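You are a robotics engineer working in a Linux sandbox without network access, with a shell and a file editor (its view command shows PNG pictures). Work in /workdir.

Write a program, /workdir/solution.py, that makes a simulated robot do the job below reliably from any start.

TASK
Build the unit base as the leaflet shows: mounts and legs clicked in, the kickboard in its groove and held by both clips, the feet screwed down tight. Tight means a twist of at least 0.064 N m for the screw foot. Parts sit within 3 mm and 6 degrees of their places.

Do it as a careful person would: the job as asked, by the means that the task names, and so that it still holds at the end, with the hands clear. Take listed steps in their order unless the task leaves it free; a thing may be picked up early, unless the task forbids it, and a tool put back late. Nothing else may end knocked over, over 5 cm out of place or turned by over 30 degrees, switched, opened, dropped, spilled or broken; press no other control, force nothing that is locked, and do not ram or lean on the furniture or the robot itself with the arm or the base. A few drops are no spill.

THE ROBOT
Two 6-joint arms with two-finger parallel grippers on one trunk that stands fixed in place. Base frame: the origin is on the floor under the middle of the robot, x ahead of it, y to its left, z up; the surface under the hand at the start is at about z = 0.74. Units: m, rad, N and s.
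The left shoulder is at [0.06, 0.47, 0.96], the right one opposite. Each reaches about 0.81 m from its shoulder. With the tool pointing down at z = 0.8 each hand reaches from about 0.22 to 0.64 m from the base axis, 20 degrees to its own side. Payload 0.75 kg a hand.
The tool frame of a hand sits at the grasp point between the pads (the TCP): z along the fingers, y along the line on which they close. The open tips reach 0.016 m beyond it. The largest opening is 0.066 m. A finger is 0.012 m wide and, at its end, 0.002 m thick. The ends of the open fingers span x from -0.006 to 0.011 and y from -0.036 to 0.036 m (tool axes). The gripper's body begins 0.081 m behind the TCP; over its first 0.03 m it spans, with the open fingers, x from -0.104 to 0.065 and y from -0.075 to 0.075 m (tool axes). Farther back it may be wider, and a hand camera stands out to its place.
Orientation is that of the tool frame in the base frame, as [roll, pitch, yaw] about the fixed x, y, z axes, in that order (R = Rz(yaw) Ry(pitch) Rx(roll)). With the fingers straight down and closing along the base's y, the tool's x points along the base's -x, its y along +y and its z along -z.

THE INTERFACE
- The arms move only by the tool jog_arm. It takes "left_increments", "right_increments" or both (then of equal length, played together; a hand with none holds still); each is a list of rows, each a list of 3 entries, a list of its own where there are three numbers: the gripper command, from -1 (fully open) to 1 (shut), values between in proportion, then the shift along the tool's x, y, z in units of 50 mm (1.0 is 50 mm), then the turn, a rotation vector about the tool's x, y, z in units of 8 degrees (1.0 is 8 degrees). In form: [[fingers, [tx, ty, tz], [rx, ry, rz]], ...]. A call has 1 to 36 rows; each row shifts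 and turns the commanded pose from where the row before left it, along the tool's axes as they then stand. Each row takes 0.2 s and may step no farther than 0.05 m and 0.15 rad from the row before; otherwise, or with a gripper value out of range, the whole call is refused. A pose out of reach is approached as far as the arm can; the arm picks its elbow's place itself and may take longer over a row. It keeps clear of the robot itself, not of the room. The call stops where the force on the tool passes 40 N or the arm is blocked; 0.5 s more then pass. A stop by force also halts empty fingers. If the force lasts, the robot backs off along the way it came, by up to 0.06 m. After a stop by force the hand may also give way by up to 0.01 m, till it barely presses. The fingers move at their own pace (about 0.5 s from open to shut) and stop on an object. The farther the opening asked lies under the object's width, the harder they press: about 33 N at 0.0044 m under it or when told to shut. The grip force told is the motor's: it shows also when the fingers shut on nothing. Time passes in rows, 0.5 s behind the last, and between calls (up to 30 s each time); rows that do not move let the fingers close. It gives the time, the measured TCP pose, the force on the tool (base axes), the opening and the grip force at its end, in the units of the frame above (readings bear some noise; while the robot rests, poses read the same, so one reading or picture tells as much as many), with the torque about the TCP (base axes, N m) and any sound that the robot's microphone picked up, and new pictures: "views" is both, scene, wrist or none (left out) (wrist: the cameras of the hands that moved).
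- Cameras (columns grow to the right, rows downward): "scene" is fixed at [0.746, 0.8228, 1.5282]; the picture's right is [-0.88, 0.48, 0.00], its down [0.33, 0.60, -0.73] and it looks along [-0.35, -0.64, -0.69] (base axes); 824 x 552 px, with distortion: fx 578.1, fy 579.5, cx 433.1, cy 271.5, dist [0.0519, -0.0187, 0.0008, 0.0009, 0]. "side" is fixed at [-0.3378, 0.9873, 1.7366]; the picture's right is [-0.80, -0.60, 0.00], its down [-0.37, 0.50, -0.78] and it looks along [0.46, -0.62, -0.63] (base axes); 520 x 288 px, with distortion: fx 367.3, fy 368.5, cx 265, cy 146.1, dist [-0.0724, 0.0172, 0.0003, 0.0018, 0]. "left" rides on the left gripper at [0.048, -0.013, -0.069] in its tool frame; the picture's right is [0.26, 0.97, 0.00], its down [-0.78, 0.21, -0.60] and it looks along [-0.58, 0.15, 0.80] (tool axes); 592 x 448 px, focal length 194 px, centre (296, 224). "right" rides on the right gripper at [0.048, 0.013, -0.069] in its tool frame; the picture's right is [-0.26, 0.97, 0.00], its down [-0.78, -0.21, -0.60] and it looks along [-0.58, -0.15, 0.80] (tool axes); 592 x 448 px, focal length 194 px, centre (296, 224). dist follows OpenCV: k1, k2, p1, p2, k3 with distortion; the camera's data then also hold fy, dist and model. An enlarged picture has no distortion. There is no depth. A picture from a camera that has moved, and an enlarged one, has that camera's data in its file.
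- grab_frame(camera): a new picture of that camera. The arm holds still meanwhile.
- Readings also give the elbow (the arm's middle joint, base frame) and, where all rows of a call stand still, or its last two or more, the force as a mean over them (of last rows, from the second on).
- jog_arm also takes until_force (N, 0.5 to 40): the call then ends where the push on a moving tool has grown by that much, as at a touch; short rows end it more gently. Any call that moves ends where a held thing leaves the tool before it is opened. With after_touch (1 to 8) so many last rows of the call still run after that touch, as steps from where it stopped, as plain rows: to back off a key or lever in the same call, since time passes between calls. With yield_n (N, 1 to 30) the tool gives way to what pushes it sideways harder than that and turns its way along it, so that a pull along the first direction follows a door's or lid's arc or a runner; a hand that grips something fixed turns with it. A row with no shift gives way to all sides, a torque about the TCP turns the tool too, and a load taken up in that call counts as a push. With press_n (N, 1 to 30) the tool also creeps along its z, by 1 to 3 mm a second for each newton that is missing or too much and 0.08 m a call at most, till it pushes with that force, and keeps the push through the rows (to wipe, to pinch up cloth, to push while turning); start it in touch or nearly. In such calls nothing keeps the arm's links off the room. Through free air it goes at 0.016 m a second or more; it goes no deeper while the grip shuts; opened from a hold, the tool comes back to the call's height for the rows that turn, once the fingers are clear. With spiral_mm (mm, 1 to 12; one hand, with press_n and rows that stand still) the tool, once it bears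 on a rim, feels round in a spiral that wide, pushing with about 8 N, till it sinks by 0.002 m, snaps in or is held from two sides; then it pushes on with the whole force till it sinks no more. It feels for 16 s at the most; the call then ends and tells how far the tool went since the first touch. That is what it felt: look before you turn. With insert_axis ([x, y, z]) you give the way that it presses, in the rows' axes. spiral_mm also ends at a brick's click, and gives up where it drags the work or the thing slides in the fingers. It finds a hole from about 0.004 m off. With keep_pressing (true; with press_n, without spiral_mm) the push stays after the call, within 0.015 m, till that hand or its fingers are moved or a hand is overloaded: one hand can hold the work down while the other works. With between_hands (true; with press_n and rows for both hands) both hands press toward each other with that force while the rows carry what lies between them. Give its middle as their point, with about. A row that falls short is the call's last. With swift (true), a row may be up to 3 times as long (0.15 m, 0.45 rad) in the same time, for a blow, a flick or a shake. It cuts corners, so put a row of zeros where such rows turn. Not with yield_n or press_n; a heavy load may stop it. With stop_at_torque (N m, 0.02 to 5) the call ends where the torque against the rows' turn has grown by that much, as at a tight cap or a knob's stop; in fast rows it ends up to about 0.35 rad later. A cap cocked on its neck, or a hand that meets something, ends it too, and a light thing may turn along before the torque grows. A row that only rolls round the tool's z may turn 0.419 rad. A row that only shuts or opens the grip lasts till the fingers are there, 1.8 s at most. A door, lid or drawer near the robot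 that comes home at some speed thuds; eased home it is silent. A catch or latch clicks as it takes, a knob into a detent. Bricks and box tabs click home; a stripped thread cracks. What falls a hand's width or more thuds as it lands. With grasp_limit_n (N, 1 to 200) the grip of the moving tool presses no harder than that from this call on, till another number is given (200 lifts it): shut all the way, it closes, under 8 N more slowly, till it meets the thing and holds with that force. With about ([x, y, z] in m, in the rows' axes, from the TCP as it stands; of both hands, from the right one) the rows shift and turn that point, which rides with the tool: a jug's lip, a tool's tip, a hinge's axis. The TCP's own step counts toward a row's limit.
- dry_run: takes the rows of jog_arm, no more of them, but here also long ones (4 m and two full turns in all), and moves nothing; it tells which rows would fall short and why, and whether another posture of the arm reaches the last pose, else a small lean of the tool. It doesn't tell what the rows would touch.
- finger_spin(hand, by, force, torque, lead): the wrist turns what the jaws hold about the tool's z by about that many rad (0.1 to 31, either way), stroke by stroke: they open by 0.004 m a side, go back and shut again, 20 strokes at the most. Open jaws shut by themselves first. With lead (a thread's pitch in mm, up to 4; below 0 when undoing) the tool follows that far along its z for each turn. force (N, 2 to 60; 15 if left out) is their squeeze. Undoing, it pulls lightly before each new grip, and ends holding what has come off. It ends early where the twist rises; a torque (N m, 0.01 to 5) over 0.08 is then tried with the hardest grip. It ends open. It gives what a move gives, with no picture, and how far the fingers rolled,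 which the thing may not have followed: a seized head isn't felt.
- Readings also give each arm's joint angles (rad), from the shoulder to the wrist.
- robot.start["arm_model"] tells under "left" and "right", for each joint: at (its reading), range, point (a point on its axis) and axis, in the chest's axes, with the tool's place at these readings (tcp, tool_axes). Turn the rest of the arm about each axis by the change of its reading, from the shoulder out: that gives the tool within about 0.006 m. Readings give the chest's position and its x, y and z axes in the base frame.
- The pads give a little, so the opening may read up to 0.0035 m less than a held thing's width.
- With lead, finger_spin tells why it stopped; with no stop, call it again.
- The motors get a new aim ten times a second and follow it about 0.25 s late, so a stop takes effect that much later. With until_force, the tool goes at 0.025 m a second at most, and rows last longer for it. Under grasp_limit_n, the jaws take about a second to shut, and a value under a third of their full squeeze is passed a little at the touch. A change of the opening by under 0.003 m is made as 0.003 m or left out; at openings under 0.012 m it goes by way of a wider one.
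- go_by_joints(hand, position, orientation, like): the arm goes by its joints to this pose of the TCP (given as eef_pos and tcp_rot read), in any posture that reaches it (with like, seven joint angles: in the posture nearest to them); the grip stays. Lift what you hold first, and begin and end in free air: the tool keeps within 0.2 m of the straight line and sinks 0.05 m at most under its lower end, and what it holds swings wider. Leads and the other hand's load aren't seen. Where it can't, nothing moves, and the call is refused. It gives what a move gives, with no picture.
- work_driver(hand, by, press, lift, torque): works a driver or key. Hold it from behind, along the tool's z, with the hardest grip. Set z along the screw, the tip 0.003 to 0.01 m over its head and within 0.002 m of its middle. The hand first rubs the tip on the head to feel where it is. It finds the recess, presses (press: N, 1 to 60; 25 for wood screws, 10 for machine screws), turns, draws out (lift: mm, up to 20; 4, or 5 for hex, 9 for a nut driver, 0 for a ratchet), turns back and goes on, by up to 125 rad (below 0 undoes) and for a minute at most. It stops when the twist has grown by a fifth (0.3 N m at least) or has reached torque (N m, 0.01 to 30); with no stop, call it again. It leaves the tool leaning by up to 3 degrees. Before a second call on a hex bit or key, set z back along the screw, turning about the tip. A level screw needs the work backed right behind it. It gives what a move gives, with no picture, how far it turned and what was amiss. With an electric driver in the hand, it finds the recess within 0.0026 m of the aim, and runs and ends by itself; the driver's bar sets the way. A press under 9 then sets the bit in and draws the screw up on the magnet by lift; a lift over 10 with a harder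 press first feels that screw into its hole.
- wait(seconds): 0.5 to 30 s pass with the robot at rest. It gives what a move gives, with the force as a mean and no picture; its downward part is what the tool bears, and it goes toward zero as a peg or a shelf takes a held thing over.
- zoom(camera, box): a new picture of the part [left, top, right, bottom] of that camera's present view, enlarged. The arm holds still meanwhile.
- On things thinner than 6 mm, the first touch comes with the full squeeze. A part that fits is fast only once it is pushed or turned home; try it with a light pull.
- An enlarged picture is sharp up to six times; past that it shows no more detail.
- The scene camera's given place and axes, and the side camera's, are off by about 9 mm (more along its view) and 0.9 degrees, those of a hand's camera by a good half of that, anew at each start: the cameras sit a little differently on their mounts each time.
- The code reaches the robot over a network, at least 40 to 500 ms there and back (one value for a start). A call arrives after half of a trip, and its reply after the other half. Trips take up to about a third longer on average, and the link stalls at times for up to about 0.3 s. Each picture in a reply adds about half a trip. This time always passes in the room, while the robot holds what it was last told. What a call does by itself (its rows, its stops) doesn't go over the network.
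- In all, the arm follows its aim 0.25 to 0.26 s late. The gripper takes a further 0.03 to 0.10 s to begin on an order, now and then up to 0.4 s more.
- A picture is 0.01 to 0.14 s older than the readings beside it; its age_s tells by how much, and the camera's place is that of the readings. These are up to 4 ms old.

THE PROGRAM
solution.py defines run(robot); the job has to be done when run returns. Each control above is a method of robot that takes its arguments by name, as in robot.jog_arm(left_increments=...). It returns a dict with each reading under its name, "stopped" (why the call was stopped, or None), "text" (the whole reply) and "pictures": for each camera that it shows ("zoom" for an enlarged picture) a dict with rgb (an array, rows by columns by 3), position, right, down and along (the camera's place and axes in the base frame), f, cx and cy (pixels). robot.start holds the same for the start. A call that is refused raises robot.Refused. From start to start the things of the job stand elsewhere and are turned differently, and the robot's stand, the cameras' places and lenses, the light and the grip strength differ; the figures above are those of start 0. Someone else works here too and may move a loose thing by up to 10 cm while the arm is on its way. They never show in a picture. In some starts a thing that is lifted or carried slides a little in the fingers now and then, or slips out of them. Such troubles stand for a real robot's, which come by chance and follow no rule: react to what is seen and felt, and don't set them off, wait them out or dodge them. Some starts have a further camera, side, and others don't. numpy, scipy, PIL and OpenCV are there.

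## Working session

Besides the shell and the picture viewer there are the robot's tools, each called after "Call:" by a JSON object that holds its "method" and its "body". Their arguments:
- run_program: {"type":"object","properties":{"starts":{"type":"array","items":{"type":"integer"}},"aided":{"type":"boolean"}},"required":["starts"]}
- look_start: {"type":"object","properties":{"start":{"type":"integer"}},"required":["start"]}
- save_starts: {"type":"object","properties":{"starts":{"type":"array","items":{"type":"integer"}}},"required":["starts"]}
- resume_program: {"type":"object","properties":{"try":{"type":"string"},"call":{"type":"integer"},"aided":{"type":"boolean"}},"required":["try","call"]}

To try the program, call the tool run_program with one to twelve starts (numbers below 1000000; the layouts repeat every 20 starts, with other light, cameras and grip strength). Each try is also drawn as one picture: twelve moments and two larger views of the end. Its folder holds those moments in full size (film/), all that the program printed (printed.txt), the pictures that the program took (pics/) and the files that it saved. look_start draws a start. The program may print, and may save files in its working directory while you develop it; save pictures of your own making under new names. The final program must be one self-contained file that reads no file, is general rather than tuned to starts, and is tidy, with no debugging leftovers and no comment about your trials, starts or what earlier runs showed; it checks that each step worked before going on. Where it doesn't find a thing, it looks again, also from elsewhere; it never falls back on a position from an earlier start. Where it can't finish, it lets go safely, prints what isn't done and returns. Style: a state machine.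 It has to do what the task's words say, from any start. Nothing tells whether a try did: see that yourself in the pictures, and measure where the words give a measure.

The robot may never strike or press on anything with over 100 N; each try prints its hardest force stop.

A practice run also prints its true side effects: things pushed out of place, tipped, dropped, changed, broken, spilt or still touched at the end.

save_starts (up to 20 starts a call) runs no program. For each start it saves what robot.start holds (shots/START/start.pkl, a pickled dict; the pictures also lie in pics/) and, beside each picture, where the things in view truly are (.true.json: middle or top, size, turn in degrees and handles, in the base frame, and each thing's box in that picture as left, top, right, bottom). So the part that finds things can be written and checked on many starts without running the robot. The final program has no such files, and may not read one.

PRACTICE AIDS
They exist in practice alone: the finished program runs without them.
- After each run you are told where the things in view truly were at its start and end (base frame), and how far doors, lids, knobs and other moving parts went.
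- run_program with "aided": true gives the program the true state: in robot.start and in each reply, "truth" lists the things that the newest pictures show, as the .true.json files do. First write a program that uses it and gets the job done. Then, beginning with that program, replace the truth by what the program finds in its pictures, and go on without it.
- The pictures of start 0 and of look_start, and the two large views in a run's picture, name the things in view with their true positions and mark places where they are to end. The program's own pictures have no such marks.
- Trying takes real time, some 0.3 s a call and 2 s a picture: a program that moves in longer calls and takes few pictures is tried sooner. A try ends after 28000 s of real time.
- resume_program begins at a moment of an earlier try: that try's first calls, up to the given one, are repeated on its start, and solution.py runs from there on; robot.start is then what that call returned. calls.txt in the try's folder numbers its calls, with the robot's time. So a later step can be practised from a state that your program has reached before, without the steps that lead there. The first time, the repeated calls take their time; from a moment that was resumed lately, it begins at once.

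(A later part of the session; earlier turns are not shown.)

```bash
cd /workdir; cat src/a_head.py src/b_parts.py src/c_arm.py
```

```text
"""Builds the unit base: mounts, legs, kickboard, clips and feet, in the leaflet's order.

The program is a state machine (class Builder). It calibrates both arms on the floor board,
finds the parts with the hand cameras, and brings each part to its seat, by way of the board
where one grasp cannot do it. Poses are 4 x 4 matrices in the base frame; units are m, rad, N.
"""
import itertools
from dataclasses import dataclass, field, replace

import cv2
import numpy as np
from numpy.linalg import inv, norm
from scipy import ndimage
from scipy.linalg import block_diag
from scipy.optimize import least_squares
from scipy.spatial import ConvexHull
from scipy.spatial.transform import Rotation


class Trouble(Exception):
    """A step did not work out; the robot has to let go and look again."""


# ---------------------------------------------------------------------------------- geometry

X, Y, Z = np.eye(3)


def at(x=0.0, y=0.0, z=0.0):
    """A translation, or an array of them."""
    p = np.stack(np.broadcast_arrays(x, y, z), -1)
    pose = np.zeros(p.shape[:-1] + (4, 4)) + np.eye(4)
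    pose[..., :3, 3] = p
    return pose


def about(axis, angle):
    """A turn about a coordinate axis, or an array of them."""
    pose = np.zeros(np.shape(angle) + (4, 4)) + np.eye(4)
    i, j = (axis + 1) % 3, (axis + 2) % 3
    pose[..., i, i] = pose[..., j, j] = np.cos(angle)
    pose[..., j, i] = np.sin(angle)
    pose[..., i, j] = -np.sin(angle)
    return pose


def rx(angle):
    return about(0, angle)


def ry(angle):
    return about(1, angle)


def rz(angle):
    return about(2, angle)


def pose_of(step):
    """The pose for a shift and a rotation vector."""
    pose = at(*step[:3])
    pose[:3, :3] = Rotation.from_rotvec(step[3:6]).as_matrix()
    return pose


def step_of(pose):
    """The shift and the rotation vector of a pose, or of each in a row of poses."""
    return np.concatenate([pose[..., :3, 3], Rotation.from_matrix(pose[..., :3, :3]).as_rotvec()], -1)


def place(pose, points):
    """Points (n x 3) carried by a pose or by an array of poses."""
    return np.asarray(points) @ pose[..., :3, :3].swapaxes(-1, -2) + pose[..., None, :3, 3]


def spot(pose, point=(0.0, 0.0, 0.0)):
    """One point carried by a pose or by an array of poses."""
    return place(pose, [point])[..., 0, :]


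def unit(v):
    return v / np.maximum(norm(v, axis=-1, keepdims=True), 1e-12)


def yaw_of(pose):
    return np.arctan2(pose[1, 0], pose[0, 0])


def tilt_of(pose):
    return np.arccos(np.clip(pose[..., 2, 2], -1, 1))


def straight(start, end, stride):
    """Poses on the straight way between two poses, without the first."""
    step = step_of(inv(start) @ end)
    count = int(max(norm(step[:3]), 0.2 * norm(step[3:])) / stride) + 1
    return np.array([start @ pose_of(step * k / count) for k in range(1, count + 1)])


def lattice(*axes):
    """All combinations of the values along each axis, one in each row."""
    return np.array(list(itertools.product(*axes)), float)


# ------------------------------------------------------------------------------------- parts

TABLE = 0.74
FLOOR_HALF = np.array([0.15, 0.14])
FLOOR_THICKNESS = 0.018
GROOVE = (-0.1208, -0.1033)
HOLES = lattice((-0.1, 0.1), (-0.068, 0.09))
HOLE_RADIUS = 0.0075
PAD = np.array([0.003, 0.0, 0.006])


def lathe(*rings):
    """Corners of a convex turned shape, from (radius, height) pairs in mm."""
    angle = np.arange(48) * np.pi / 24
    return np.concatenate([np.c_[r * np.cos(angle), r * np.sin(angle), np.full(48, z)]
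                           for r, z in rings]) / 1000


def block(xs, ys, zs):
    """Corners of a box, from its limits in mm."""
    return lattice(xs, ys, zs) / 1000


@dataclass(eq=False)
class Kind:
    """A kind of part. Its frame lies at the end that goes down, with z along its axis."""
    name: str
    colour: str
    pieces: list        # convex pieces that make up its shape
    tilts: tuple        # the tilts (degrees) at which it can rest on a level top
    holds: list         # height, width and steepest lean (degrees) of each place to grip it
    entry: float        # how far it goes down from the rim of its seat
    play: float         # how far off the middle of its seat it still goes in
    snaps: bool = False
    round: bool = True
    convex: bool = False
    halt: float = 0.0   # how far over its seat it stops, to be aimed anew

    def __post_init__(self):
        self.corners = np.concatenate(self.pieces)
        self.hulls = [self.corners] if self.convex else self.pieces
        self.caught = self.halt + min(0.55 * (self.entry - self.halt), 0.006)
        self.middle = np.array([0.0, 0.0, self.corners[:, 2].max() / 2])
        self.flip = at(*self.middle) @ ry(np.pi) @ at(*-self.middle)

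    def resting(self, tilt, yaw):
        """The pose in which it rests on the plane z = 0, with its middle over the origin."""
        pose = rz(yaw) @ rx(np.radians(tilt)) @ at(*-self.middle)
        return at(z=-place(pose, self.corners)[:, 2].min()) @ pose


RAILS = [block((x - 13, x + 13), (8, 16), (45, 82)) for x in (-100, 100)]
KICKBOARD_STAND = block((-65, 65), (-31, 31), (-5, 27))
FLOOR_BLOCK = block((-150, 150), (-140, 140), (-18, 0))
HOLDER = block((-76, 76), (-76, 76), (0, 17))
MOUNT = Kind('mount', 'black', [lathe((7, 0), (7, 10)), lathe((28, 10.5), (28, 14), (27, 15)),
                                lathe((20.5, 15), (20.5, 35))],
             (0, 27, 109, 180), [(0.028, 0.041, 60)], 0.0105, 0.0005, snaps=True)
LEG = Kind('leg', 'black', [lathe((15, 0), (16, 1), (16, 20)), lathe((18, 20), (18, 52)),
                            lathe((16, 52), (16, 84), (15, 85))],
           (0, 90), [(0.069, 0.032, 90), (0.042, 0.036, 130)], 0.020, 0.001, snaps=True)
KICKBOARD = Kind('kickboard', 'green',
                 [block((x, x + 30), (-8, 8), (0, 88)) for x in range(-150, 150, 30)],
                 (0, 90), [(0.068, 0.016, 40)], 0.005, 0.004, round=False, convex=True)
CLIP = Kind('clip', 'orange', [lathe((20.5, 0), (20.5, 16)), block((-3, 3), (-33, -19), (0, 16)),
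                               block((-8.7, 8.7), (-35, -32), (0, 16))],
            (0,), [(0.013, 0.041, 40)], 0.033, 0.001, round=False, halt=0.023)
FOOT = Kind('foot', 'grey', [lathe((9, 0), (10.3, 2), (10.3, 20)), lathe((24.8, 20), (24.8, 36))],
            (0, 52, 90, 180), [(0.030, 0.0495, 130)], 0.0085, 0.001)
KINDS = (MOUNT, LEG, KICKBOARD, CLIP, FOOT)
FOOT_TIGHT = 0.0695
FOOT_PITCH = 0.004


@dataclass(eq=False)
class Part:
    """A loose part and where it was last seen."""
    kind: Kind
    pose: np.ndarray
    failures: int = 0


@dataclass(eq=False)
class Seat:
    """A place for a part, in the frame of the floor board's upper face."""
    kind: Kind
    local: np.ndarray
    seen: np.ndarray = None  # where its part was last seen to sit
    filled: bool = False
    snapped: bool = False
    done: bool = False
    checks: int = 0


def make_seats():
    """All seats, in the order of the leaflet's steps."""
    return ([Seat(MOUNT, at(x, y, -0.0105)) for x, y in HOLES]
            + [Seat(LEG, at(x, y, 0.0045)) for x, y in HOLES]
            + [Seat(KICKBOARD, at(0.0, np.mean(GROOVE), -0.005))]
            + [Seat(CLIP, at(x, y, 0.0565)) for x, y in HOLES if y < 0]
            + [Seat(FOOT, at(x, y, 0.081)) for x, y in HOLES])


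def aim_clips(seats, kickboard):
    """Turns the clips' seats so that their tabs point at the rails of the seated kickboard."""
    for seat in (seat for seat in seats if seat.kind is CLIP):
        hole = spot(seat.local)
        way = spot(kickboard, (hole[0], 0.0105, 0.06)) - hole
        seat.local = at(*hole) @ rz(np.arctan2(way[0], -way[1]))


def solids_of(kind, pose):
    """The convex solids that a part takes up."""
    return [place(pose, piece) for piece in kind.pieces + (RAILS if kind is KICKBOARD else [])]


# -------------------------------------------------------------------------------------- arms

UPPER_ARM, BEND = np.hypot(0.3, 0.05955), np.arctan2(0.05955, 0.3)
FOREARM, HAND = 0.3, 0.1997
FULL_OPENING, JAW_ROOM = 0.066, 0.014
JOINT_LOW = np.array([-2.0, -0.9, 0.50, -2.0, 0.28, -2.9])
JOINT_HIGH = np.array([2.0, 1.19, 2.75, 2.0, 2.08, 2.9])
STIFFNESS = np.array([100.0, 300.0, 300.0, 50.0, 100.0, 50.0])
RUN_UP = np.array([0.02, 0.035, 0.028, 0.02, 0.02, 0.02])


def camera_of(picture):
    """The pose of a picture's camera, as the joints' readings give it."""
    axes = np.transpose([picture[name] for name in ('right', 'down', 'along')])
    return pose_of(np.r_[picture['position'], Rotation.from_matrix(axes).as_rotvec()])


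class Arm:
    """One soft arm. Its commands make up for sag, joint friction and the force it exerts."""

    def __init__(self, robot, side):
        self.robot, self.side = robot, side
        self.sign = 1 if side == 'left' else -1
        self.shoulder = np.array([0.06, 0.47 * self.sign, 0.96])
        self.reply = robot.start
        self.pose = self._read_pose()
        self.offsets, self.stand = np.zeros(6), np.eye(4)
        self.eye = self.nominal_eye = inv(self.pose) @ camera_of(robot.start['pictures'][side])
        self.wood, self.white = np.zeros(3), 0.0
        self.sag = np.array([0.0, -0.015, -0.007, 0.0, 0.0, 0.0])
        self.slack = np.array([0.005, 0.012, 0.007, 0.003, 0.003, 0.004])
        self.bearing, self.trim = np.zeros(6), np.zeros(6)
        self.force = np.zeros(3)
        self.opening = FULL_OPENING
        self.load, self.sight = [], None
        self.sounds = []
        self.command, self.goal, self.anchored = self.pose, self.joints(), False

    # Kinematics

    def adopt(self, errors):
        """Takes on errors of the joint readings, of the camera's mount and of the arm's stand."""
        self.offsets, self.eye = errors[:6], self.nominal_eye @ pose_of(errors[6:12])
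        self.stand = at(*self.shoulder) @ pose_of(errors[12:]) @ at(*-self.shoulder)

    def elbow(self, q):
        return (at(*self.shoulder) @ rz(q[..., 0]) @ ry(q[..., 1] + BEND) @ at(z=UPPER_ARM)
                @ ry(q[..., 2] - BEND - np.pi / 2))

    def forward(self, q):
        return (self.elbow(q) @ at(FOREARM) @ rx(q[..., 3]) @ ry(q[..., 4]) @ rx(q[..., 5])
                @ at(HAND) @ ry(np.pi / 2))

    def jacobian(self, q):
        tool = self.forward(q)
        steps = [step_of(inv(tool) @ moved) for moved in self.forward(q + 1e-5 * np.eye(6))]
        return np.kron(np.eye(2), tool[:3, :3]) @ np.transpose(steps) / 1e-5

    def tool_at(self, q):
        """Where the tool truly is when the joints read q."""
        return self.stand @ self.forward(q + self.offsets)

    def joints_for(self, tool):
        """The joint readings that bring the tool to a pose, or to each of many."""
        tool = inv(self.stand) @ tool
        wrist = tool[..., :3, 3] - HAND * tool[..., :3, 2] - self.shoulder
        out, up = norm(wrist[..., :2], axis=-1), wrist[..., 2]
        span = np.hypot(out, up)
        cosine = (UPPER_ARM ** 2 + span ** 2 - FOREARM ** 2) / (2 * UPPER_ARM * span)
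        raised = np.arctan2(out, up) - np.arccos(np.clip(cosine, -1, 1))
        pitch = np.arctan2(UPPER_ARM * np.cos(raised) - up, out - UPPER_ARM * np.sin(raised))
        heading = np.arctan2(wrist[..., 1], wrist[..., 0])
        rest = ry(-pitch) @ rz(-heading) @ tool @ ry(-np.pi / 2)
        return np.stack([heading, raised - BEND, pitch + np.pi / 2 - raised + BEND,
                         np.arctan2(rest[..., 1, 0], -rest[..., 2, 0]),
                         np.arccos(np.clip(rest[..., 0, 0], -1, 1)),
                         np.arctan2(rest[..., 0, 1], rest[..., 0, 2])], -1) - self.offsets

    @staticmethod
    def strain(q):
        """A cost for postures near full stretch or a straight wrist; infinite out of range."""
        cost = (6 * np.maximum(0.9 - q[..., 2], 0) ** 2 + 6 * np.maximum(0.6 - q[..., 4], 0) ** 2
                + 0.1 * q[..., 3] ** 2 + 0.02 * q[..., 5] ** 2)
        return np.where(((q >= JOINT_LOW) & (q <= JOINT_HIGH)).all(-1), cost, np.inf)

    def facing(self, point, lean=0.0, sway=0.0, roll=0.0):
        """A tool pose at a point: fingers down, then leaning outward, sideways, and rolled."""
        heading = np.arctan2(*(point - self.shoulder)[1::-1])
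        return at(*point) @ rz(heading) @ ry(np.pi - lean) @ rx(sway) @ rz(roll)

    # Readings

    def read(self, name):
        return np.array(self.reply[f'{self.side}_{name}'])

    def _read_pose(self):
        turn = Rotation.from_euler('xyz', self.read('tcp_rot')).as_rotvec()
        return pose_of(np.r_[self.read('eef_pos'), turn])

    def joints(self):
        """The joint readings, refined by the finer reading of the tool's pose."""
        q = np.delete(self.read('joint angles'), 2)
        q[[0, 3, 5]] *= -self.sign
        tool = self.forward(q)
        miss = np.kron(np.eye(2), tool[:3, :3]) @ step_of(inv(tool) @ self.pose)
        weight = np.diag([1, 1, 1, 0.3, 0.3, 0.3])
        slope = weight @ self.jacobian(q)
        return q + np.linalg.solve(slope.T @ slope + 0.01 * np.eye(6), slope.T @ weight @ miss)

    def tool(self):
        return self.tool_at(self.joints())

    def holds(self, width):
        return abs(self.read('width') + 0.001 - width) < 0.0035

    def twist(self):
        """The torque against a roll of the tool, with that of the joint's own friction."""
        return -self.pose[:3, 2] @ self.read('wrist_torque')

    def has_heard(self, sound):
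        return any(sound in line for line in self.sounds)

    # Commands

    def _take(self, reply):
        self.reply = reply
        self.pose = self._read_pose()
        self.sounds += [line for line in reply['text'].splitlines() if line.startswith('heard')]
        if reply['stopped']:
            self.command, self.goal = self.pose, self.joints()
            self.force, self.trim, self.anchored = np.zeros(3), np.zeros(6), False
            raise Trouble(f'{self.side} arm: {reply["stopped"]}')

    def _play(self, commands, **options):
        """Sends joint commands, one row each, or more where the step is long."""
        grip, rows = 1 - 2 * self.opening / FULL_OPENING, []
        for target in self.forward(np.array(commands)):
            for pose in straight(self.command, target, 0.029):
                step = step_of(inv(self.command) @ pose)
                rows.append([grip, (step[:3] / 0.05).tolist(), (np.degrees(step[3:]) / 8).tolist()])
                self.command = pose
        for first in range(0, len(rows), 36):
            self._take(self.robot.jog_arm(**{f'{self.side}_increments': rows[first:first + 36]},
                                          **options))

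    def _torque(self, q, force):
        slope = self.jacobian(q + self.offsets)
        lever = self.tool_at(q)[:3, :3] @ PAD
        return slope.T @ np.r_[force, np.cross(lever, force)]

    def _aim(self, q):
        """The command under which the joints come to rest at q."""
        give = self._torque(q, self.force) / STIFFNESS if self.force.any() else 0.0
        stretch = max(1.0, (norm((spot(self.forward(q)) - self.shoulder)[:2]) / 0.4) ** 2)
        return q + self.sag * [1, stretch, 1, 1, 1, 1] + self.trim + self.slack * self.bearing + give

    def anchor(self):
        """Makes the commanded pose known again; the hand has to be in free air."""
        if not self.anchored:
            self.goal, self.bearing = self.joints(), np.zeros(6)
            self.command = self.forward(self._aim(self.goal))
            turn = Rotation.from_matrix(self.command[:3, :3]).as_euler('xyz')
            try:
                self._take(self.robot.go_by_joints(
                    hand=self.side, position=spot(self.command).tolist(), orientation=turn.tolist(),
                    like=self.read('joint angles').tolist()))
                self.anchored = True
            except self.robot.Refused:
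                self.command = self.pose

    def follow(self, path):
        """Moves along joint positions, taking up the slack of each joint that turns back."""
        commands = []
        for q in path:
            before = self.bearing
            self.bearing = np.clip(before + (q - self.goal) / 0.001, -1, 1)
            if abs(self.bearing - before).max() > 0.9:
                commands.append(self._aim(self.goal) - 0.15 * self.slack * self.bearing)
            commands.append(self._aim(q))
            self.goal = q
        self._play(commands)

    def within_range(self, path):
        if ((path < JOINT_LOW - 0.13) | (path > JOINT_HIGH + 0.1)).any():
            raise Trouble(f'{self.side} arm: out of reach')
        return path

    def miss(self, tool, point=PAD):
        """How far a point that rides with the tool is from where a tool pose would put it."""
        return spot(tool, point) - spot(self.tool(), point)

    def slide(self, tool, stride=0.005):
        """Moves the tool straight to a pose."""
        way = straight(self.tool_at(self.goal), tool, stride)
        self.follow(self.within_range(self.joints_for(way)))

    def reach(self, tool, tolerance, tries=3, point=PAD):
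        """Slides to a pose and corrects what the joints then lag; tells how far off it stays."""
        self.slide(tool)
        for _ in range(tries):
            if not tolerance < norm(self.miss(tool, point)) < 0.02:
                break
            lag = self.goal - self.joints()
            self.bearing = np.clip(self.bearing + np.clip(lag / 0.003, -1, 1), -1, 1)
            self.trim = self.trim + 0.6 * lag
            self.rest()
        return norm(self.miss(tool, point))

    def settle(self, tool, point, tolerance):
        """Comes down to a pose with a run-up in each joint, till a point is right.

        The first go ends a little higher, for the sag at this place is not known yet.
        """
        self.goal, below = self.within_range(self.joints_for(at(z=[0, -0.008]) @ tool))
        self.bearing = np.where(below >= self.goal, 1.0, -1.0)
        run_up = self.bearing * RUN_UP + below - self.goal

        def come_down():
            self._play([self._aim(self.goal) - k * run_up for k in (1.2, 1, 0.5, 0.25, 0.1, 0)])

        if not self.trim.any():
            goal, self.goal = self.goal, 2 * self.goal - below
            come_down()
            self.goal, self.trim = goal, np.clip(0.9 * (self.goal - self.joints()), -0.02, 0.02)
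        for gain in (0.7, 0.6, 0.5, 0.4, 0.0):
            come_down()
            miss = norm(self.miss(tool, point) * [1, 1, 0.3])
            if not tolerance < miss < 0.02:
                break
            self.trim = self.trim + gain * (self.goal - self.joints())
        if miss > 0.004:
            self.anchored = False
            raise Trouble(f'{self.side} arm: does not come to its aim')

    def push(self, force):
        """Exerts a force from where the tool now is; a force of zero lets it relax."""
        self.goal, self.force = self.joints(), np.array(force, float)
        self.bearing = np.tanh(self._torque(self.goal, self.force) / STIFFNESS / 0.002)
        self._play([self._aim(self.goal)] * 3)

    def rest(self):
        self._play([self._aim(self.goal)])

    def set_jaws(self, opening, limit=200):
        self.opening = opening
        self._play([self._aim(self.goal)], grasp_limit_n=limit)
        self.rest()

    def let_go(self):
        """Unloads the arm, so that it does not spring away, and opens the jaws."""
        self.push(np.zeros(3))
        self.set_jaws(min(self.read('width') + JAW_ROOM + 0.004, FULL_OPENING))

    def roll(self, angle):
        """Turns the last joint alone, to an angle."""
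        self.follow(np.linspace(self.goal, np.r_[self.goal[:5], angle], 40)[1:]
                    if abs(angle - self.goal[5]) > 0.5 else [np.r_[self.goal[:5], angle]])

    def measure_play(self):
        """Swings all joints a little to find their sag and the slack that friction leaves."""
        way, lags = np.array([1, 1, -1, 1, 1, 1]), []
        for start, end in ((0, 0.04), (0.04, 0)) * 3:
            commands = [self.goal + self.sag + k * way for k in np.linspace(start, end, 6)[1:]]
            self._play(commands)
            lags.append(commands[-1] - self.joints())
        forth, back = np.mean(lags[2::2], 0), np.mean(lags[1::2], 0)
        self.slack = np.clip((forth - back) / 2 * way, 0.002, 0.02)
        self.sag, self.bearing = (forth + back) / 2, -way
```

```bash
cd /workdir; cat src/d_space.py src/g_plan.py src/h_robot.py
```

```text
# -------------------------------------------------------------------------------- free space

CELL = 0.0025
GRID_LOW, GRID_SHAPE = np.array([-0.1, -0.9]), (440, 720)
GRID = GRID_LOW + CELL * np.stack(np.indices(GRID_SHAPE), -1)


def fill_hull(image, points, value=1):
    """Paints the convex hull of (column, row) points."""
    corners = np.round(np.clip(points, -8000, 8000) * 16).astype(np.int32)
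    cv2.fillConvexPoly(image, cv2.convexHull(corners), value, shift=4)
    return image


def grown(image, radius):
    size = 2 * int(round(radius)) + 1
    return cv2.dilate(image, cv2.getStructuringElement(cv2.MORPH_ELLIPSE, (size, size)))


def footprint(points):
    """The grid cells under the convex hull of some points."""
    cells = (points[:, 1::-1] - GRID_LOW[::-1]) / CELL
    return fill_hull(np.zeros(GRID_SHAPE, np.uint8), cells) > 0


def look_up(image, points):
    """The values of a grid map under some points."""
    cells = np.round((points[..., :2] - GRID_LOW) / CELL).astype(int)
    cells = np.clip(cells, 0, np.array(GRID_SHAPE) - 1)
    return image[cells[..., 0], cells[..., 1]]


def bare_ground():
    """Heights of the table and of the robot's own stand."""
    heights = np.full(GRID_SHAPE, TABLE, np.float32)
    heights[GRID[..., 0] < 0.175] = 0.835
    heights[np.hypot(GRID[..., 0] - 0.06, abs(GRID[..., 1]) - 0.47) < 0.075] = 1.0
    return heights


def finger_points(opening):
    """Points on the two fingers, in the tool frame."""
    points = []
    for back in (0, 4, 9, 15, 22, 31, 42, 55, 70):
        half, thick = 5 + 0.29 * back, 2.5 + 0.48 * back
        points += [(3 + x * half, side * (500 * opening + y * thick), 15.5 - back)
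                   for x in (-1, 0, 1) for y in (0, 1) for side in (-1, 1)]
    return np.array(points) / 1000


BODY_POINTS = np.concatenate([
    block(np.linspace(-104, 65, 9), np.linspace(-75, 75, 8), [-81]),
    block((-104, -20, 65), (-75, 0, 75), [-111]),
    block((35, 55, 72), (-35, 0, 35), [-56]),
    block((-45, 45), (-45, 45), (-160, -230))])


class Space:
    """A height map of all that the hand, the forearm and a carried part have to stay above."""

    def __init__(self, ground, solids):
        self.heights = ground.copy()
        for points in solids:
            under = footprint(points)
            self.heights[under] = np.maximum(self.heights[under], points[:, 2].max())
        self.maps = {margin: grown(self.heights, margin / 1000 / CELL) for margin in (2, 7, 12, 25)}
        self.maps['above'] = np.maximum(self.maps[25], 0.81)

    def gap(self, points, margin):
        """The least height of points over all that lies within a margin (mm) beside them."""
        return (points[..., 2] - look_up(self.maps[margin], points)).min(-1)

    @staticmethod
    def _body(arm, q):
        forearm = place(arm.elbow(q), block(np.linspace(60, 300, 7), (-30, 30), [0]))
        return np.concatenate([place(arm.tool_at(q), BODY_POINTS), forearm - 0.045 * Z], -2)

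    def crowding(self, arm, q, opening):
        """A cost for postures that come close to things; infinite where they would touch."""
        fingers, body = place(arm.tool_at(q), finger_points(opening)), self._body(arm, q)
        cost = (0.6 * (self.gap(fingers, 7) < 0) + 0.15 * (self.gap(fingers, 12) < 0)
                + np.clip(1 - self.gap(body, 25) / 0.02, 0, 1))
        return np.where((self.gap(fingers, 2) > 0) & (self.gap(body, 12) > 0.004), cost, np.inf)

    def headroom(self, arm, q, margin):
        """The least height over things along a path, for the arm and for what it carries."""
        hand = np.concatenate([finger_points(arm.opening or 0.05), *arm.load])
        return np.minimum(self.gap(place(arm.tool_at(q), hand), margin),
                          self.gap(self._body(arm, q), margin)).min(-1)

    @staticmethod
    def _climb(arm, q, height):
        """The path from a posture up to a height, drawn in as far as the reach asks."""
        tool = arm.tool_at(q)
        inward = unit((arm.shoulder - spot(tool)) * [1, 1, 0])
        rise = max(height - tool[2, 3], 0)
        for pull in (0.0, 0.01, 0.02, 0.04, 0.06, 0.09, 0.12, -0.03, -0.06):
            top = at(*(rise * Z + pull * inward)) @ tool
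            if np.isfinite(arm.strain(arm.joints_for(top))):
                path = np.vstack([q, arm.joints_for(straight(tool, top, 0.012))])
                if abs(np.diff(path, axis=0)).max() < 0.4:
                    return path
        return q[None]

    def route(self, arm, goal):
        """Three legs to a posture: up, across at the lowest clear height, and down."""
        best, best_room = None, -np.inf
        for height in np.arange(0.80, 1.13, 0.02):
            up, down = self._climb(arm, arm.goal, height), self._climb(arm, goal, height)[::-1]
            probe = arm.forward(np.linspace(up[-1], down[0], 20))
            length = sum(max(norm(step[:3]), 0.22 * norm(step[3:]))
                         for step in map(step_of, inv(probe[:-1]) @ probe[1:]))
            across = np.linspace(up[-1], down[0], int(length / 0.012) + 2)
            room = min(self.headroom(arm, across, 'above') - 0.025,
                       self.headroom(arm, np.vstack([up, down]), 2) + 0.004)
            if room > best_room + 0.002:
                best, best_room = (up, across, down), room
            if room >= 0:
                break
        return best


# ------------------------------------------------------------------------------------ planning

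TURNS = rz(np.arange(36) * np.pi / 18)
LEANS = np.array([0] + [sign * lean for lean in (10, 20, 30, 40, 50, 60, 75, 90, 110, 130)
                        for sign in (1, -1)])
HOVER = 0.02
LIFT = at(z=0.045)
STROKE = np.linspace(-2.7, 2.7, 39)
KICKBOARD_LEAN = at(y=-0.004) @ rx(0.15) @ at(y=0.008)


@dataclass(eq=False)
class Move:
    """One pick and put. It ends in a seat, or else at a free place for a new grasp."""
    arm: Arm
    part: Part
    held: np.ndarray  # the part's pose in the tool frame
    width: float
    goal: np.ndarray  # the part's pose at the end, in the floor board's frame
    seat: Seat
    origin: np.ndarray = None  # the tool's pose where it took the part
    failures: int = 0
    landings: list = field(default_factory=list)  # where it has come down on the seat's rim
    drift: np.ndarray = 0.0  # how far it tends to stray from its aim on the way down


class Grips:
    """The ways to take a kind of part: tool poses in the part's frame, up to its own symmetry."""

    def __init__(self, kind):
        turns = ([0] if kind.round else [0, 180] if kind is KICKBOARD
                 else [side + skew for side in (90, 270) for skew in (0, -15, 15, -30, 30)])
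        rows = [(turn, lean, height, width) for height, width, steepest in kind.holds
                for lean in LEANS[abs(LEANS) <= steepest] for turn in turns]
        turn, lean, height, self.widths = np.array(rows, float).T
        self.kind = kind
        self.tools = rz(np.radians(turn)) @ at(z=height) @ ry(np.radians(180 - lean)) @ at(*-PAD)
        self.penalty = 0.15 * (height != height[0]) + 0.3 * np.sin(2 * np.radians(turn)) ** 2

    def rate(self, arms, space, pose, hover):
        """For each arm and grip, the least cost of holding the part at a pose, and the tool there.

        hover: a displacement of the part that has to be in reach as well.
        """
        tools = pose @ TURNS[:None if self.kind.round else 1, None] @ self.tools
        costs = np.zeros((len(arms),) + tools.shape[:2])
        for arm, cost in zip(arms, costs):
            q = arm.joints_for(tools)
            cost += (0.6 * arm.strain(q) + 0.6 * arm.strain(arm.joints_for(hover @ tools))
                     + 0.5 * (1 + tools[..., 2, 2]) + 2 * tools[..., 2, 1] ** 2)
            cost[tools[..., 2, 2] > -0.4] = np.inf
            for width in set(self.widths):
                check = np.isfinite(cost) & (self.widths == width)
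                cost[check] += space.crowding(arm, q[check], width + JAW_ROOM)
        return costs.min(1), tools[costs.argmin(1), np.arange(len(self.tools))]

    def rate_resting(self, arms, space, pose):
        return self.rate(arms, space, pose, LIFT)

    def rate_seat(self, arms, space, pose):
        """As rate, for pressing the part into a seat, which is surer with an upright tool."""
        lean = pose @ KICKBOARD_LEAN @ inv(pose) if self.kind is KICKBOARD else np.eye(4)
        costs, tools = self.rate(arms, space, pose, at(z=self.kind.entry + HOVER) @ lean)
        return costs + 3.5 * (1 + tools[..., 2, 2]) + 0.2 * (tools[..., 2, 0] > 0.05), tools


def free_places(work, space):
    """A few roomy places on the table, well apart and as near to both arms as may be."""
    room = CELL * ndimage.distance_transform_edt(work.table & (space.heights < TABLE + 0.002))
    points = lattice(np.arange(0.24, 0.62, 0.01), np.arange(-0.45, 0.45, 0.01), [TABLE])
    points = points[look_up(room, points) > 0.05]
    worth = 3 * np.minimum(look_up(room, points), 0.08) - norm(points - (0.35, 0, TABLE), axis=1)
    chosen = []
    for point in points[np.argsort(-worth)]:
        if all(norm(point - other) > 0.09 for other in chosen):
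            chosen.append(point)
    return [at(*point) for point in chosen[:6]]


def stations(work, kind, space):
    """Free poses in which a part can be set down for a new grasp, upright or on its side."""
    if kind is KICKBOARD:
        return []
    table = free_places(work, space)
    small = lattice((-0.09, -0.045, 0, 0.045, 0.09), (-0.055, 0.01, 0.08))
    poses = [where @ kind.resting(0, yaw) for yaw in np.arange(1 if kind.round else 4) * np.pi / 2
             for where in [*work.floor @ at(*small.T), *table]]
    poses += [where @ kind.resting(tilt, yaw) for tilt in kind.tilts if 80 < tilt < 120
              for where in [*work.floor @ at(y=[-0.035, 0.05]), *table]
              for yaw in np.arange(12) * np.pi / 6]
    corners = place(np.array(poses), kind.corners)
    corners[..., 2] = corners[..., 2].min(1, keepdims=True)
    return [pose for pose, gap in zip(poses, space.gap(corners, 25)) if gap > -0.004]


def plan_move(work, parts, seats):
    """The first move on the cheapest way of one of the parts into one of the seats.

    A part goes first if it would be hard to get at once these seats are filled.
    """
    grips, floor, arms = Grips(parts[0].kind), work.floor, work.arms
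    space = work.space(without=parts if len(parts) == 1 else ())
    ends = [(seat, work.seat_pose(seat)) for seat in seats]
    later = Space(work.space(without=parts).heights,
                  [solid for _, pose in ends for solid in solids_of(grips.kind, pose)])
    costs, tools = zip(*(grips.rate_seat(arms, space, pose) for _, pose in ends))
    takes, take_tools = zip(*(grips.rate_resting(arms, work.space(without=[part]), part.pose)
                              for part in parts))
    takes = np.array([cost + grips.penalty + 0.4 * part.failures * work.random.random(cost.shape)
                      for part, cost in zip(parts, takes)])
    hardest = (takes + np.min(costs, 0)).min((1, 2)).max()
    places = stations(work, grips.kind, space) if hardest > 1.2 else []
    if places:
        rests, rest_tools = zip(*(grips.rate_resting(arms, space, pose) for pose in places))
        rests = np.array(rests) + 0.5 * grips.penalty
        onward = np.min(costs, 0)
        for _ in range(3):
            puts = rests + 1.0 + (rests + onward).min((1, 2), keepdims=True)
            onward = np.minimum(onward, puts.min(0))
        ends += [(None, pose) for pose in places]
        costs, tools = costs + tuple(puts), tools + rest_tools
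    haste = [min(grips.rate_resting(arms, later, part.pose)[0].min(), 8) for part in parts]
    totals = np.array([cost + np.array(costs) - lead for cost, lead in zip(takes, haste)])
    if np.isinf(totals.min()):
        raise Trouble(f'there is no way to take a {grips.kind.name} to its seat')
    which, end, side, grip = np.unravel_index(totals.argmin(), totals.shape)
    held = inv(take_tools[which][side, grip]) @ parts[which].pose
    return Move(arms[side], parts[which], held, grips.widths[grip],
                inv(floor) @ tools[end][side, grip] @ held, ends[end][0])


def plan_put(work, move, seats):
    """Gives the part in hand a new goal: a seat, else a free place, else where it came from."""
    grips, space, arms = Grips(move.part.kind), work.space(), [move.arm]
    grips.tools, grips.widths = inv(move.held)[None], np.array([move.width])
    options = [(0, seat, grips.rate_seat(arms, space, work.seat_pose(seat))) for seat in seats]
    options += [(5, None, grips.rate_resting(arms, space, pose))
                for pose in stations(work, grips.kind, space)]
    corners = [place(pose, grips.kind.corners) for pose in (move.part.pose, move.origin @ move.held)]
    back = at(z=corners[0][:, 2].min() - corners[1][:, 2].min()) @ move.origin
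    options += [(20, None, (np.zeros((1, 1)), back[None, None]))]
    _, move.seat, (_, tools) = min(options, key=lambda option: option[0] + option[2][0].item())
    move.goal, move.landings = inv(work.floor) @ tools[0, 0] @ move.held, []


def plan_hold(work, seats, shift=np.zeros(3)):
    """The best way to take hold of the part in one of some seats, and to keep it over a shift."""
    options = []
    for seat in seats:
        grips, pose = Grips(seat.kind), work.floor @ (seat.local if seat.done else seat.seen)
        costs, tools = grips.rate(work.arms, work.space(without=[seat]), pose, at(*shift) @ LIFT)
        costs += grips.penalty + 2 * (1 + tools[..., 2, 2])
        side, grip = np.unravel_index(costs.argmin(), costs.shape)
        lever = spot(pose) - spot(work.floor)
        options.append((costs.min() + 8 * norm(np.cross(lever, unit(shift))[2]) - 3 * lever @ unit(shift),
                        Move(work.arms[side], Part(seat.kind, pose), inv(tools[side, grip]) @ pose,
                             grips.widths[grip], seat.local, seat)))
    cost, move = min(options, key=lambda option: option[0], default=(np.inf, None))
    return move if np.isfinite(cost) else None


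def likeliest_mouth(play, landings):
    """Where a seat's mouth most likely is, now that some places were found to be rim."""
    places = play * lattice(*[np.linspace(-5, 5, 31)] * 2, [0])

    def opens_at(points):
        return np.exp(-(norm((points[..., None, :] - places)[..., :2], axis=-1) / play) ** 4)

    belief = np.exp(-norm(places, axis=1) / 0.0005)
    for landing in landings:
        belief *= 1 - 0.85 * opens_at(landing)
    return places[(opens_at(places) @ belief).argmax()]


def screwing_posture(arm, foot):
    """The posture at the start of a stroke: the tool's axis on that of an upright foot."""
    return np.r_[arm.joints_for(arm.facing(spot(foot) + (FOOT.holds[0][0] + PAD[2]) * Z))[:5], STROKE[0]]


def plan_screwing(work, seat):
    """The arm that can turn the foot in a seat, or None."""
    def strain(arm):
        return arm.strain(screwing_posture(arm, at(z=0.02) @ work.floor @ seat.local))
    arm = min(work.arms, key=strain)
    return arm if np.isfinite(strain(arm)) else None


def plan_shift(work):
    """A clear shift of the floor board that brings its open seats within easy reach, or None."""
    shifts = lattice(np.arange(-36, 13) * 0.005, np.arange(-28, 29) * 0.005, [0])
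    seats = [seat for seat in work.seats if not seat.done and seat.kind in (KICKBOARD, FOOT)]
    points = np.array([spot(work.seat_pose(seat), (0, -0.02 * (seat.kind is KICKBOARD), 0))
                       for seat in seats])
    reach = np.array([norm((points + shifts[:, None] - arm.shoulder)[..., :2], axis=2)
                      for arm in work.arms]).min(0)
    only_feet = all(seat.kind is FOOT for seat in seats)
    easy_reach, nearest, worth = (0.555, 0.325, 0.004) if only_feet else (0.6, 0.345, 0.02)
    beyond = norm(np.maximum(reach - easy_reach, 0), axis=1)

    loose = Space(work.ground, [solid for part in work.parts
                                for solid in solids_of(part.kind, part.pose)])
    cells = CELL * (np.stack(np.indices((181, 181)), -1) - 90)
    stamp = np.float32((abs(cells @ work.floor[:2, :2]) < FLOOR_HALF + 0.008).all(-1))
    overlap = cv2.filter2D(np.float32(loose.heights > TABLE + 0.002), -1, stamp)
    swept = look_up(overlap, spot(work.floor) + shifts[:, None] * np.linspace(0, 1, 30)[:, None])
    holes = place(work.floor, np.pad(HOLES, ((0, 0), (0, 1)))) + shifts[:, None]
    borne = look_up(ndimage.binary_erosion(work.table, iterations=5), holes).all(1)
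    clear = (borne & (np.diff(swept, axis=1) < 0.5).all(1)
             & (work.floor[0, 3] + shifts[:, 0] > nearest))

    best = np.where(clear, beyond + 0.03 * norm(shifts, axis=1), np.inf).argmin()
    now = beyond[norm(shifts, axis=1).argmin()]
    if clear[best] and now > 0.015 and now - beyond[best] > worth:
        return shifts[best]
    return None


def plan_drag(work):
    """A hold on a bare mount or leg and the next stretch to drag the floor board, or None."""
    tops = {tuple(seat.local[:2, 3]): seat for seat in work.seats if seat.filled}
    handles = [seat for seat in tops.values() if seat.done and seat.kind.snaps]
    shift = plan_shift(work) if handles else None
    if shift is None:
        return None
    shift = shift / np.ceil(norm(shift) / 0.07)
    move = plan_hold(work, handles, shift)
    return move and (move, shift)


# ------------------------------------------------------------------------ moving and looking

TABLE_POINTS = lattice(np.arange(0.2, 0.82, 0.03), np.arange(-0.75, 0.76, 0.03), [TABLE + 0.02])
ON_THE_TABLE = (0.001, 0.001, 0.0007, 0.003, 0.003, 0.005)
ON_THE_FLOOR = (0.003, 0.003, 0.0004, 0.005, 0.005, 0.005)


class Workplace:
    """The arms, what is known of the things on the table, and the ways to move and look."""

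    def __init__(self, robot):
        self.robot = robot
        self.arms = [Arm(robot, 'left'), Arm(robot, 'right')]
        for arm in self.arms:
            arm.sight = View(robot.start['pictures'][arm.side], arm)
        self.active = None
        self.random = np.random.default_rng(0)
        self.floor = self.table = None
        self.seats, self.parts = make_seats(), []
        self.ground = np.maximum(bare_ground(), np.where(GRID[..., 0] < 0.58, 0.86, 0.94))
        self.ground = self.ground.astype(np.float32)

    # What is known

    def seat_pose(self, seat):
        pose = self.floor @ seat.local
        if seat.kind is FOOT and seat.done:
            pose = pose @ at(z=FOOT_TIGHT - seat.local[2, 3])
        return pose

    def things(self, without=()):
        """Kind and pose of each seated or loose part."""
        return ([(seat.kind, self.seat_pose(seat)) for seat in self.seats
                 if seat.filled and seat not in without]
                + [(part.kind, part.pose) for part in self.parts if part not in without])

    def space(self, without=(), parts=True):
        solids = [] if self.floor is None else [place(self.floor, FLOOR_BLOCK)]
        for kind, pose in self.things(without) if parts else ():
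            solids += solids_of(kind, pose)
        return Space(self.ground, solids)

    # Moving

    def travel(self, arm, goal):
        """Brings an arm to a posture, over everything, once the other arm has made room."""
        if self.active not in (arm, None):
            self.park(self.active)
        self.active = arm
        arm.force = np.zeros(3)
        up, across, down = self.space().route(arm, arm.within_range(goal))
        if len(up) > 2:
            arm.follow(up[1:])
        arm.trim = np.zeros(6)
        arm.anchor()
        arm.follow(np.vstack([across[::2], across[-1]]))
        if len(down) > 2:
            arm.follow(down[1:])

    def park(self, arm):
        self.active = arm
        self.travel(arm, arm.joints_for(arm.facing(np.array([0.36, 0.53 * arm.sign, 1.04]))))
        self.active = None

    # Looking

    def view(self, arm):
        return View(self.robot.grab_frame(camera=arm.side)['pictures'][arm.side], arm)

    def close_up(self, arm, points):
        """An enlarged picture of some points."""
        size = arm.sight.size
        pixels = arm.sight.project(place(inv(arm.tool() @ arm.eye), points))
        low, high = np.clip([pixels.min(0) - 18, pixels.max(0) + 18], 0, size)
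        half = size / 2 * np.clip(((high - low) / size).max(), 0.2, 1)
        middle = np.clip((low + high) / 2, half, size - half)
        box = np.r_[middle - half, middle + half].tolist()
        return View(self.robot.zoom(camera=arm.side, box=box)['pictures']['zoom'], arm)

    def outlooks(self, arm, tools, targets):
        """The safe postures among some tool poses, their cameras' places and what they show."""
        postures, space, sight = arm.joints_for(np.array(tools)), self.space(), arm.sight
        postures = postures[arm.strain(postures) < 0.5]
        postures = postures[space.headroom(arm, postures[:, None], 25) > 0.03]
        if not len(postures):
            raise Trouble('no place to look from')
        cameras = arm.tool_at(postures) @ arm.eye
        shown = sight.shows(place(sight.camera @ inv(cameras), targets), sight.hidden)
        return postures, spot(cameras), shown

    def beside(self, arm, tool, point):
        """A tool pose near a given one, from which a point is seen from above, clear of the load."""
        tools = at(*place(TURNS[::2], [0.055 * X])[:, 0].T) @ tool
        postures, sight = arm.joints_for(tools), arm.sight
        pixels = sight.project(place(inv(tools @ arm.eye), [point]))
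        hand = sight.project(place(inv(arm.eye), np.vstack([*arm.load, finger_points(0.035)])))
        room = np.min([norm(pixels - hand, axis=2).min(1), *(pixels[:, 0].T - 10),
                       *(sight.size * [1, 0.55] - pixels[:, 0]).T], 0)
        steepness = unit(spot(tools @ arm.eye) - point)[:, 2]
        merit = np.minimum(room, 45) + 60 * steepness - 10 * arm.strain(postures)
        merit[self.space().headroom(arm, postures[:, None], 7) < 0.005] = -np.inf
        return tools[merit.argmax()] if np.isfinite(merit.max()) else tool

    def visit(self, arm, postures):
        """Goes to each of some postures, with open jaws, and comes to rest there."""
        for q in postures:
            self.travel(arm, q)
            arm.opening = FULL_OPENING
            arm.rest()
            yield q

    def views(self, arm, targets, count, least=0.0):
        """Yields wide views of the targets, from postures unlike each other."""
        draws = self.random.uniform([0.22, -0.08, 0.92, -0.4, -0.4, -1.7],
                                    [0.66, 0.62, 1.06, 0.6, 0.4, 1.7], (900, 6))
        draws[:, 1] *= arm.sign
        postures, eyes, shown = self.outlooks(
            arm, [arm.facing(draw[:3], *draw[3:]) for draw in draws], targets)
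        distance = norm(targets - eyes[:, None], axis=2)
        worth = shown * np.minimum(0.36 / distance, 1) ** 3 * (shown.mean(1)[:, None] >= least)
        traits = np.c_[eyes / 0.25, postures[:, 3:] / 2.5]
        need, novelty, chosen = np.ones(len(targets)), np.ones(len(postures)), []
        for _ in range(count):
            best = (np.sqrt(worth @ need) * novelty).argmax()
            chosen.append(postures[best])
            need = need * (1 - 0.5 * worth[best])
            novelty = np.minimum(novelty, norm(traits - traits[best], axis=1))
        for _ in self.visit(arm, sorted(chosen, key=lambda q: q[0] * arm.sign)):
            yield self.view(arm)

    def close_views(self, arm, kind, pose, thing, count=2):
        """Enlarged, slanting and unhindered views of a part or a filled seat, from several sides."""
        middle, corners = spot(pose, kind.middle), place(pose, kind.corners)
        draws = self.random.uniform([-0.14, -0.04, 0.06, -0.6, -0.6, -2.6],
                                    [0.08, 0.04, 0.2, 0.9, 0.6, 2.6], (1500, 6))
        targets = corners[::len(corners) // 24]
        postures, eyes, shown = self.outlooks(
            arm, [arm.facing(middle, *draw[3:]) @ at(*-draw[:3]) for draw in draws], targets)
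        rays = eyes[:, None] - targets
        along = targets[:, None] + unit(rays)[:, :, None] * np.linspace(0.02, 0.15, 14)[:, None]
        clear = self.space(without=[thing]).gap(along, 2) > 0
        ways, distance = unit(eyes - middle), norm(eyes - middle, axis=1)
        worth = (0.01 + (shown & clear).mean(1)) ** 2 * np.exp(
            -((ways[:, 2] - 0.7) / 0.35) ** 2 - 3 * distance - 0.1 * norm(postures - arm.goal, axis=1))
        chosen = []
        for _ in range(count):
            chosen.append(postures[worth.argmax()])
            worth = worth * np.minimum(norm(ways - ways[worth.argmax()], axis=1), 0.8)
        return [self.close_up(arm, corners) for _ in self.visit(arm, chosen)]

    def fit_floor(self, views, reaches, spread):
        """Fits the floor board near where it was, leaving out what the parts hide."""
        solids = [solid for thing in self.things() for solid in solids_of(*thing)]
        masks = [view.hidden | grown(view.cover(solids + view.load), 5) for view in views]
        return fit_edges(FLOOR_EDGES, views, levelled(self.floor), spread, reaches, masks)

    def track_floor(self, views):
        """Follows the floor board, which may have slid a little; False if the views disagree."""
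        for reaches, looseness in (((5, 3, 2), 1), ((20, 12, 7, 4, 2), [10, 10, 1, 1, 1, 10])):
            fit = self.fit_floor(views, reaches, np.multiply(ON_THE_TABLE, looseness))
            if fit.share > 0.8 or fit.expected < 20:
                self.floor = fit.pose
                return True
        return False

    def below(self, seat):
        """The filled seats that a seat stands on, from the floor board up."""
        return [other for other in self.seats[:self.seats.index(seat)]
                if norm((other.local - seat.local)[:2, 3]) < 0.001]

    def track_post(self, arm, seats, held):
        """Follows the floor board by the parts that stand in one hole; False if they are not seen."""
        main = seats[:2][-1]
        post = replace(main.kind, pieces=[place(inv(main.local) @ seat.local, piece)
                                          for seat in seats for piece in seat.kind.pieces])
        pose, top = self.seat_pose(main), post.holds[0][0] * Z
        view = self.close_up(arm, place(pose, post.corners))
        fit = fit_part(post, pose, [view], self.things(without=seats) + [held], ON_THE_FLOOR, FLOOR_TOP)
        seen = fit.share > 0.6 and fit.matched > 40
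        if seen:
            self.floor = at(*spot(fit.pose, top) - spot(pose, top)) @ self.floor
        return seen
```

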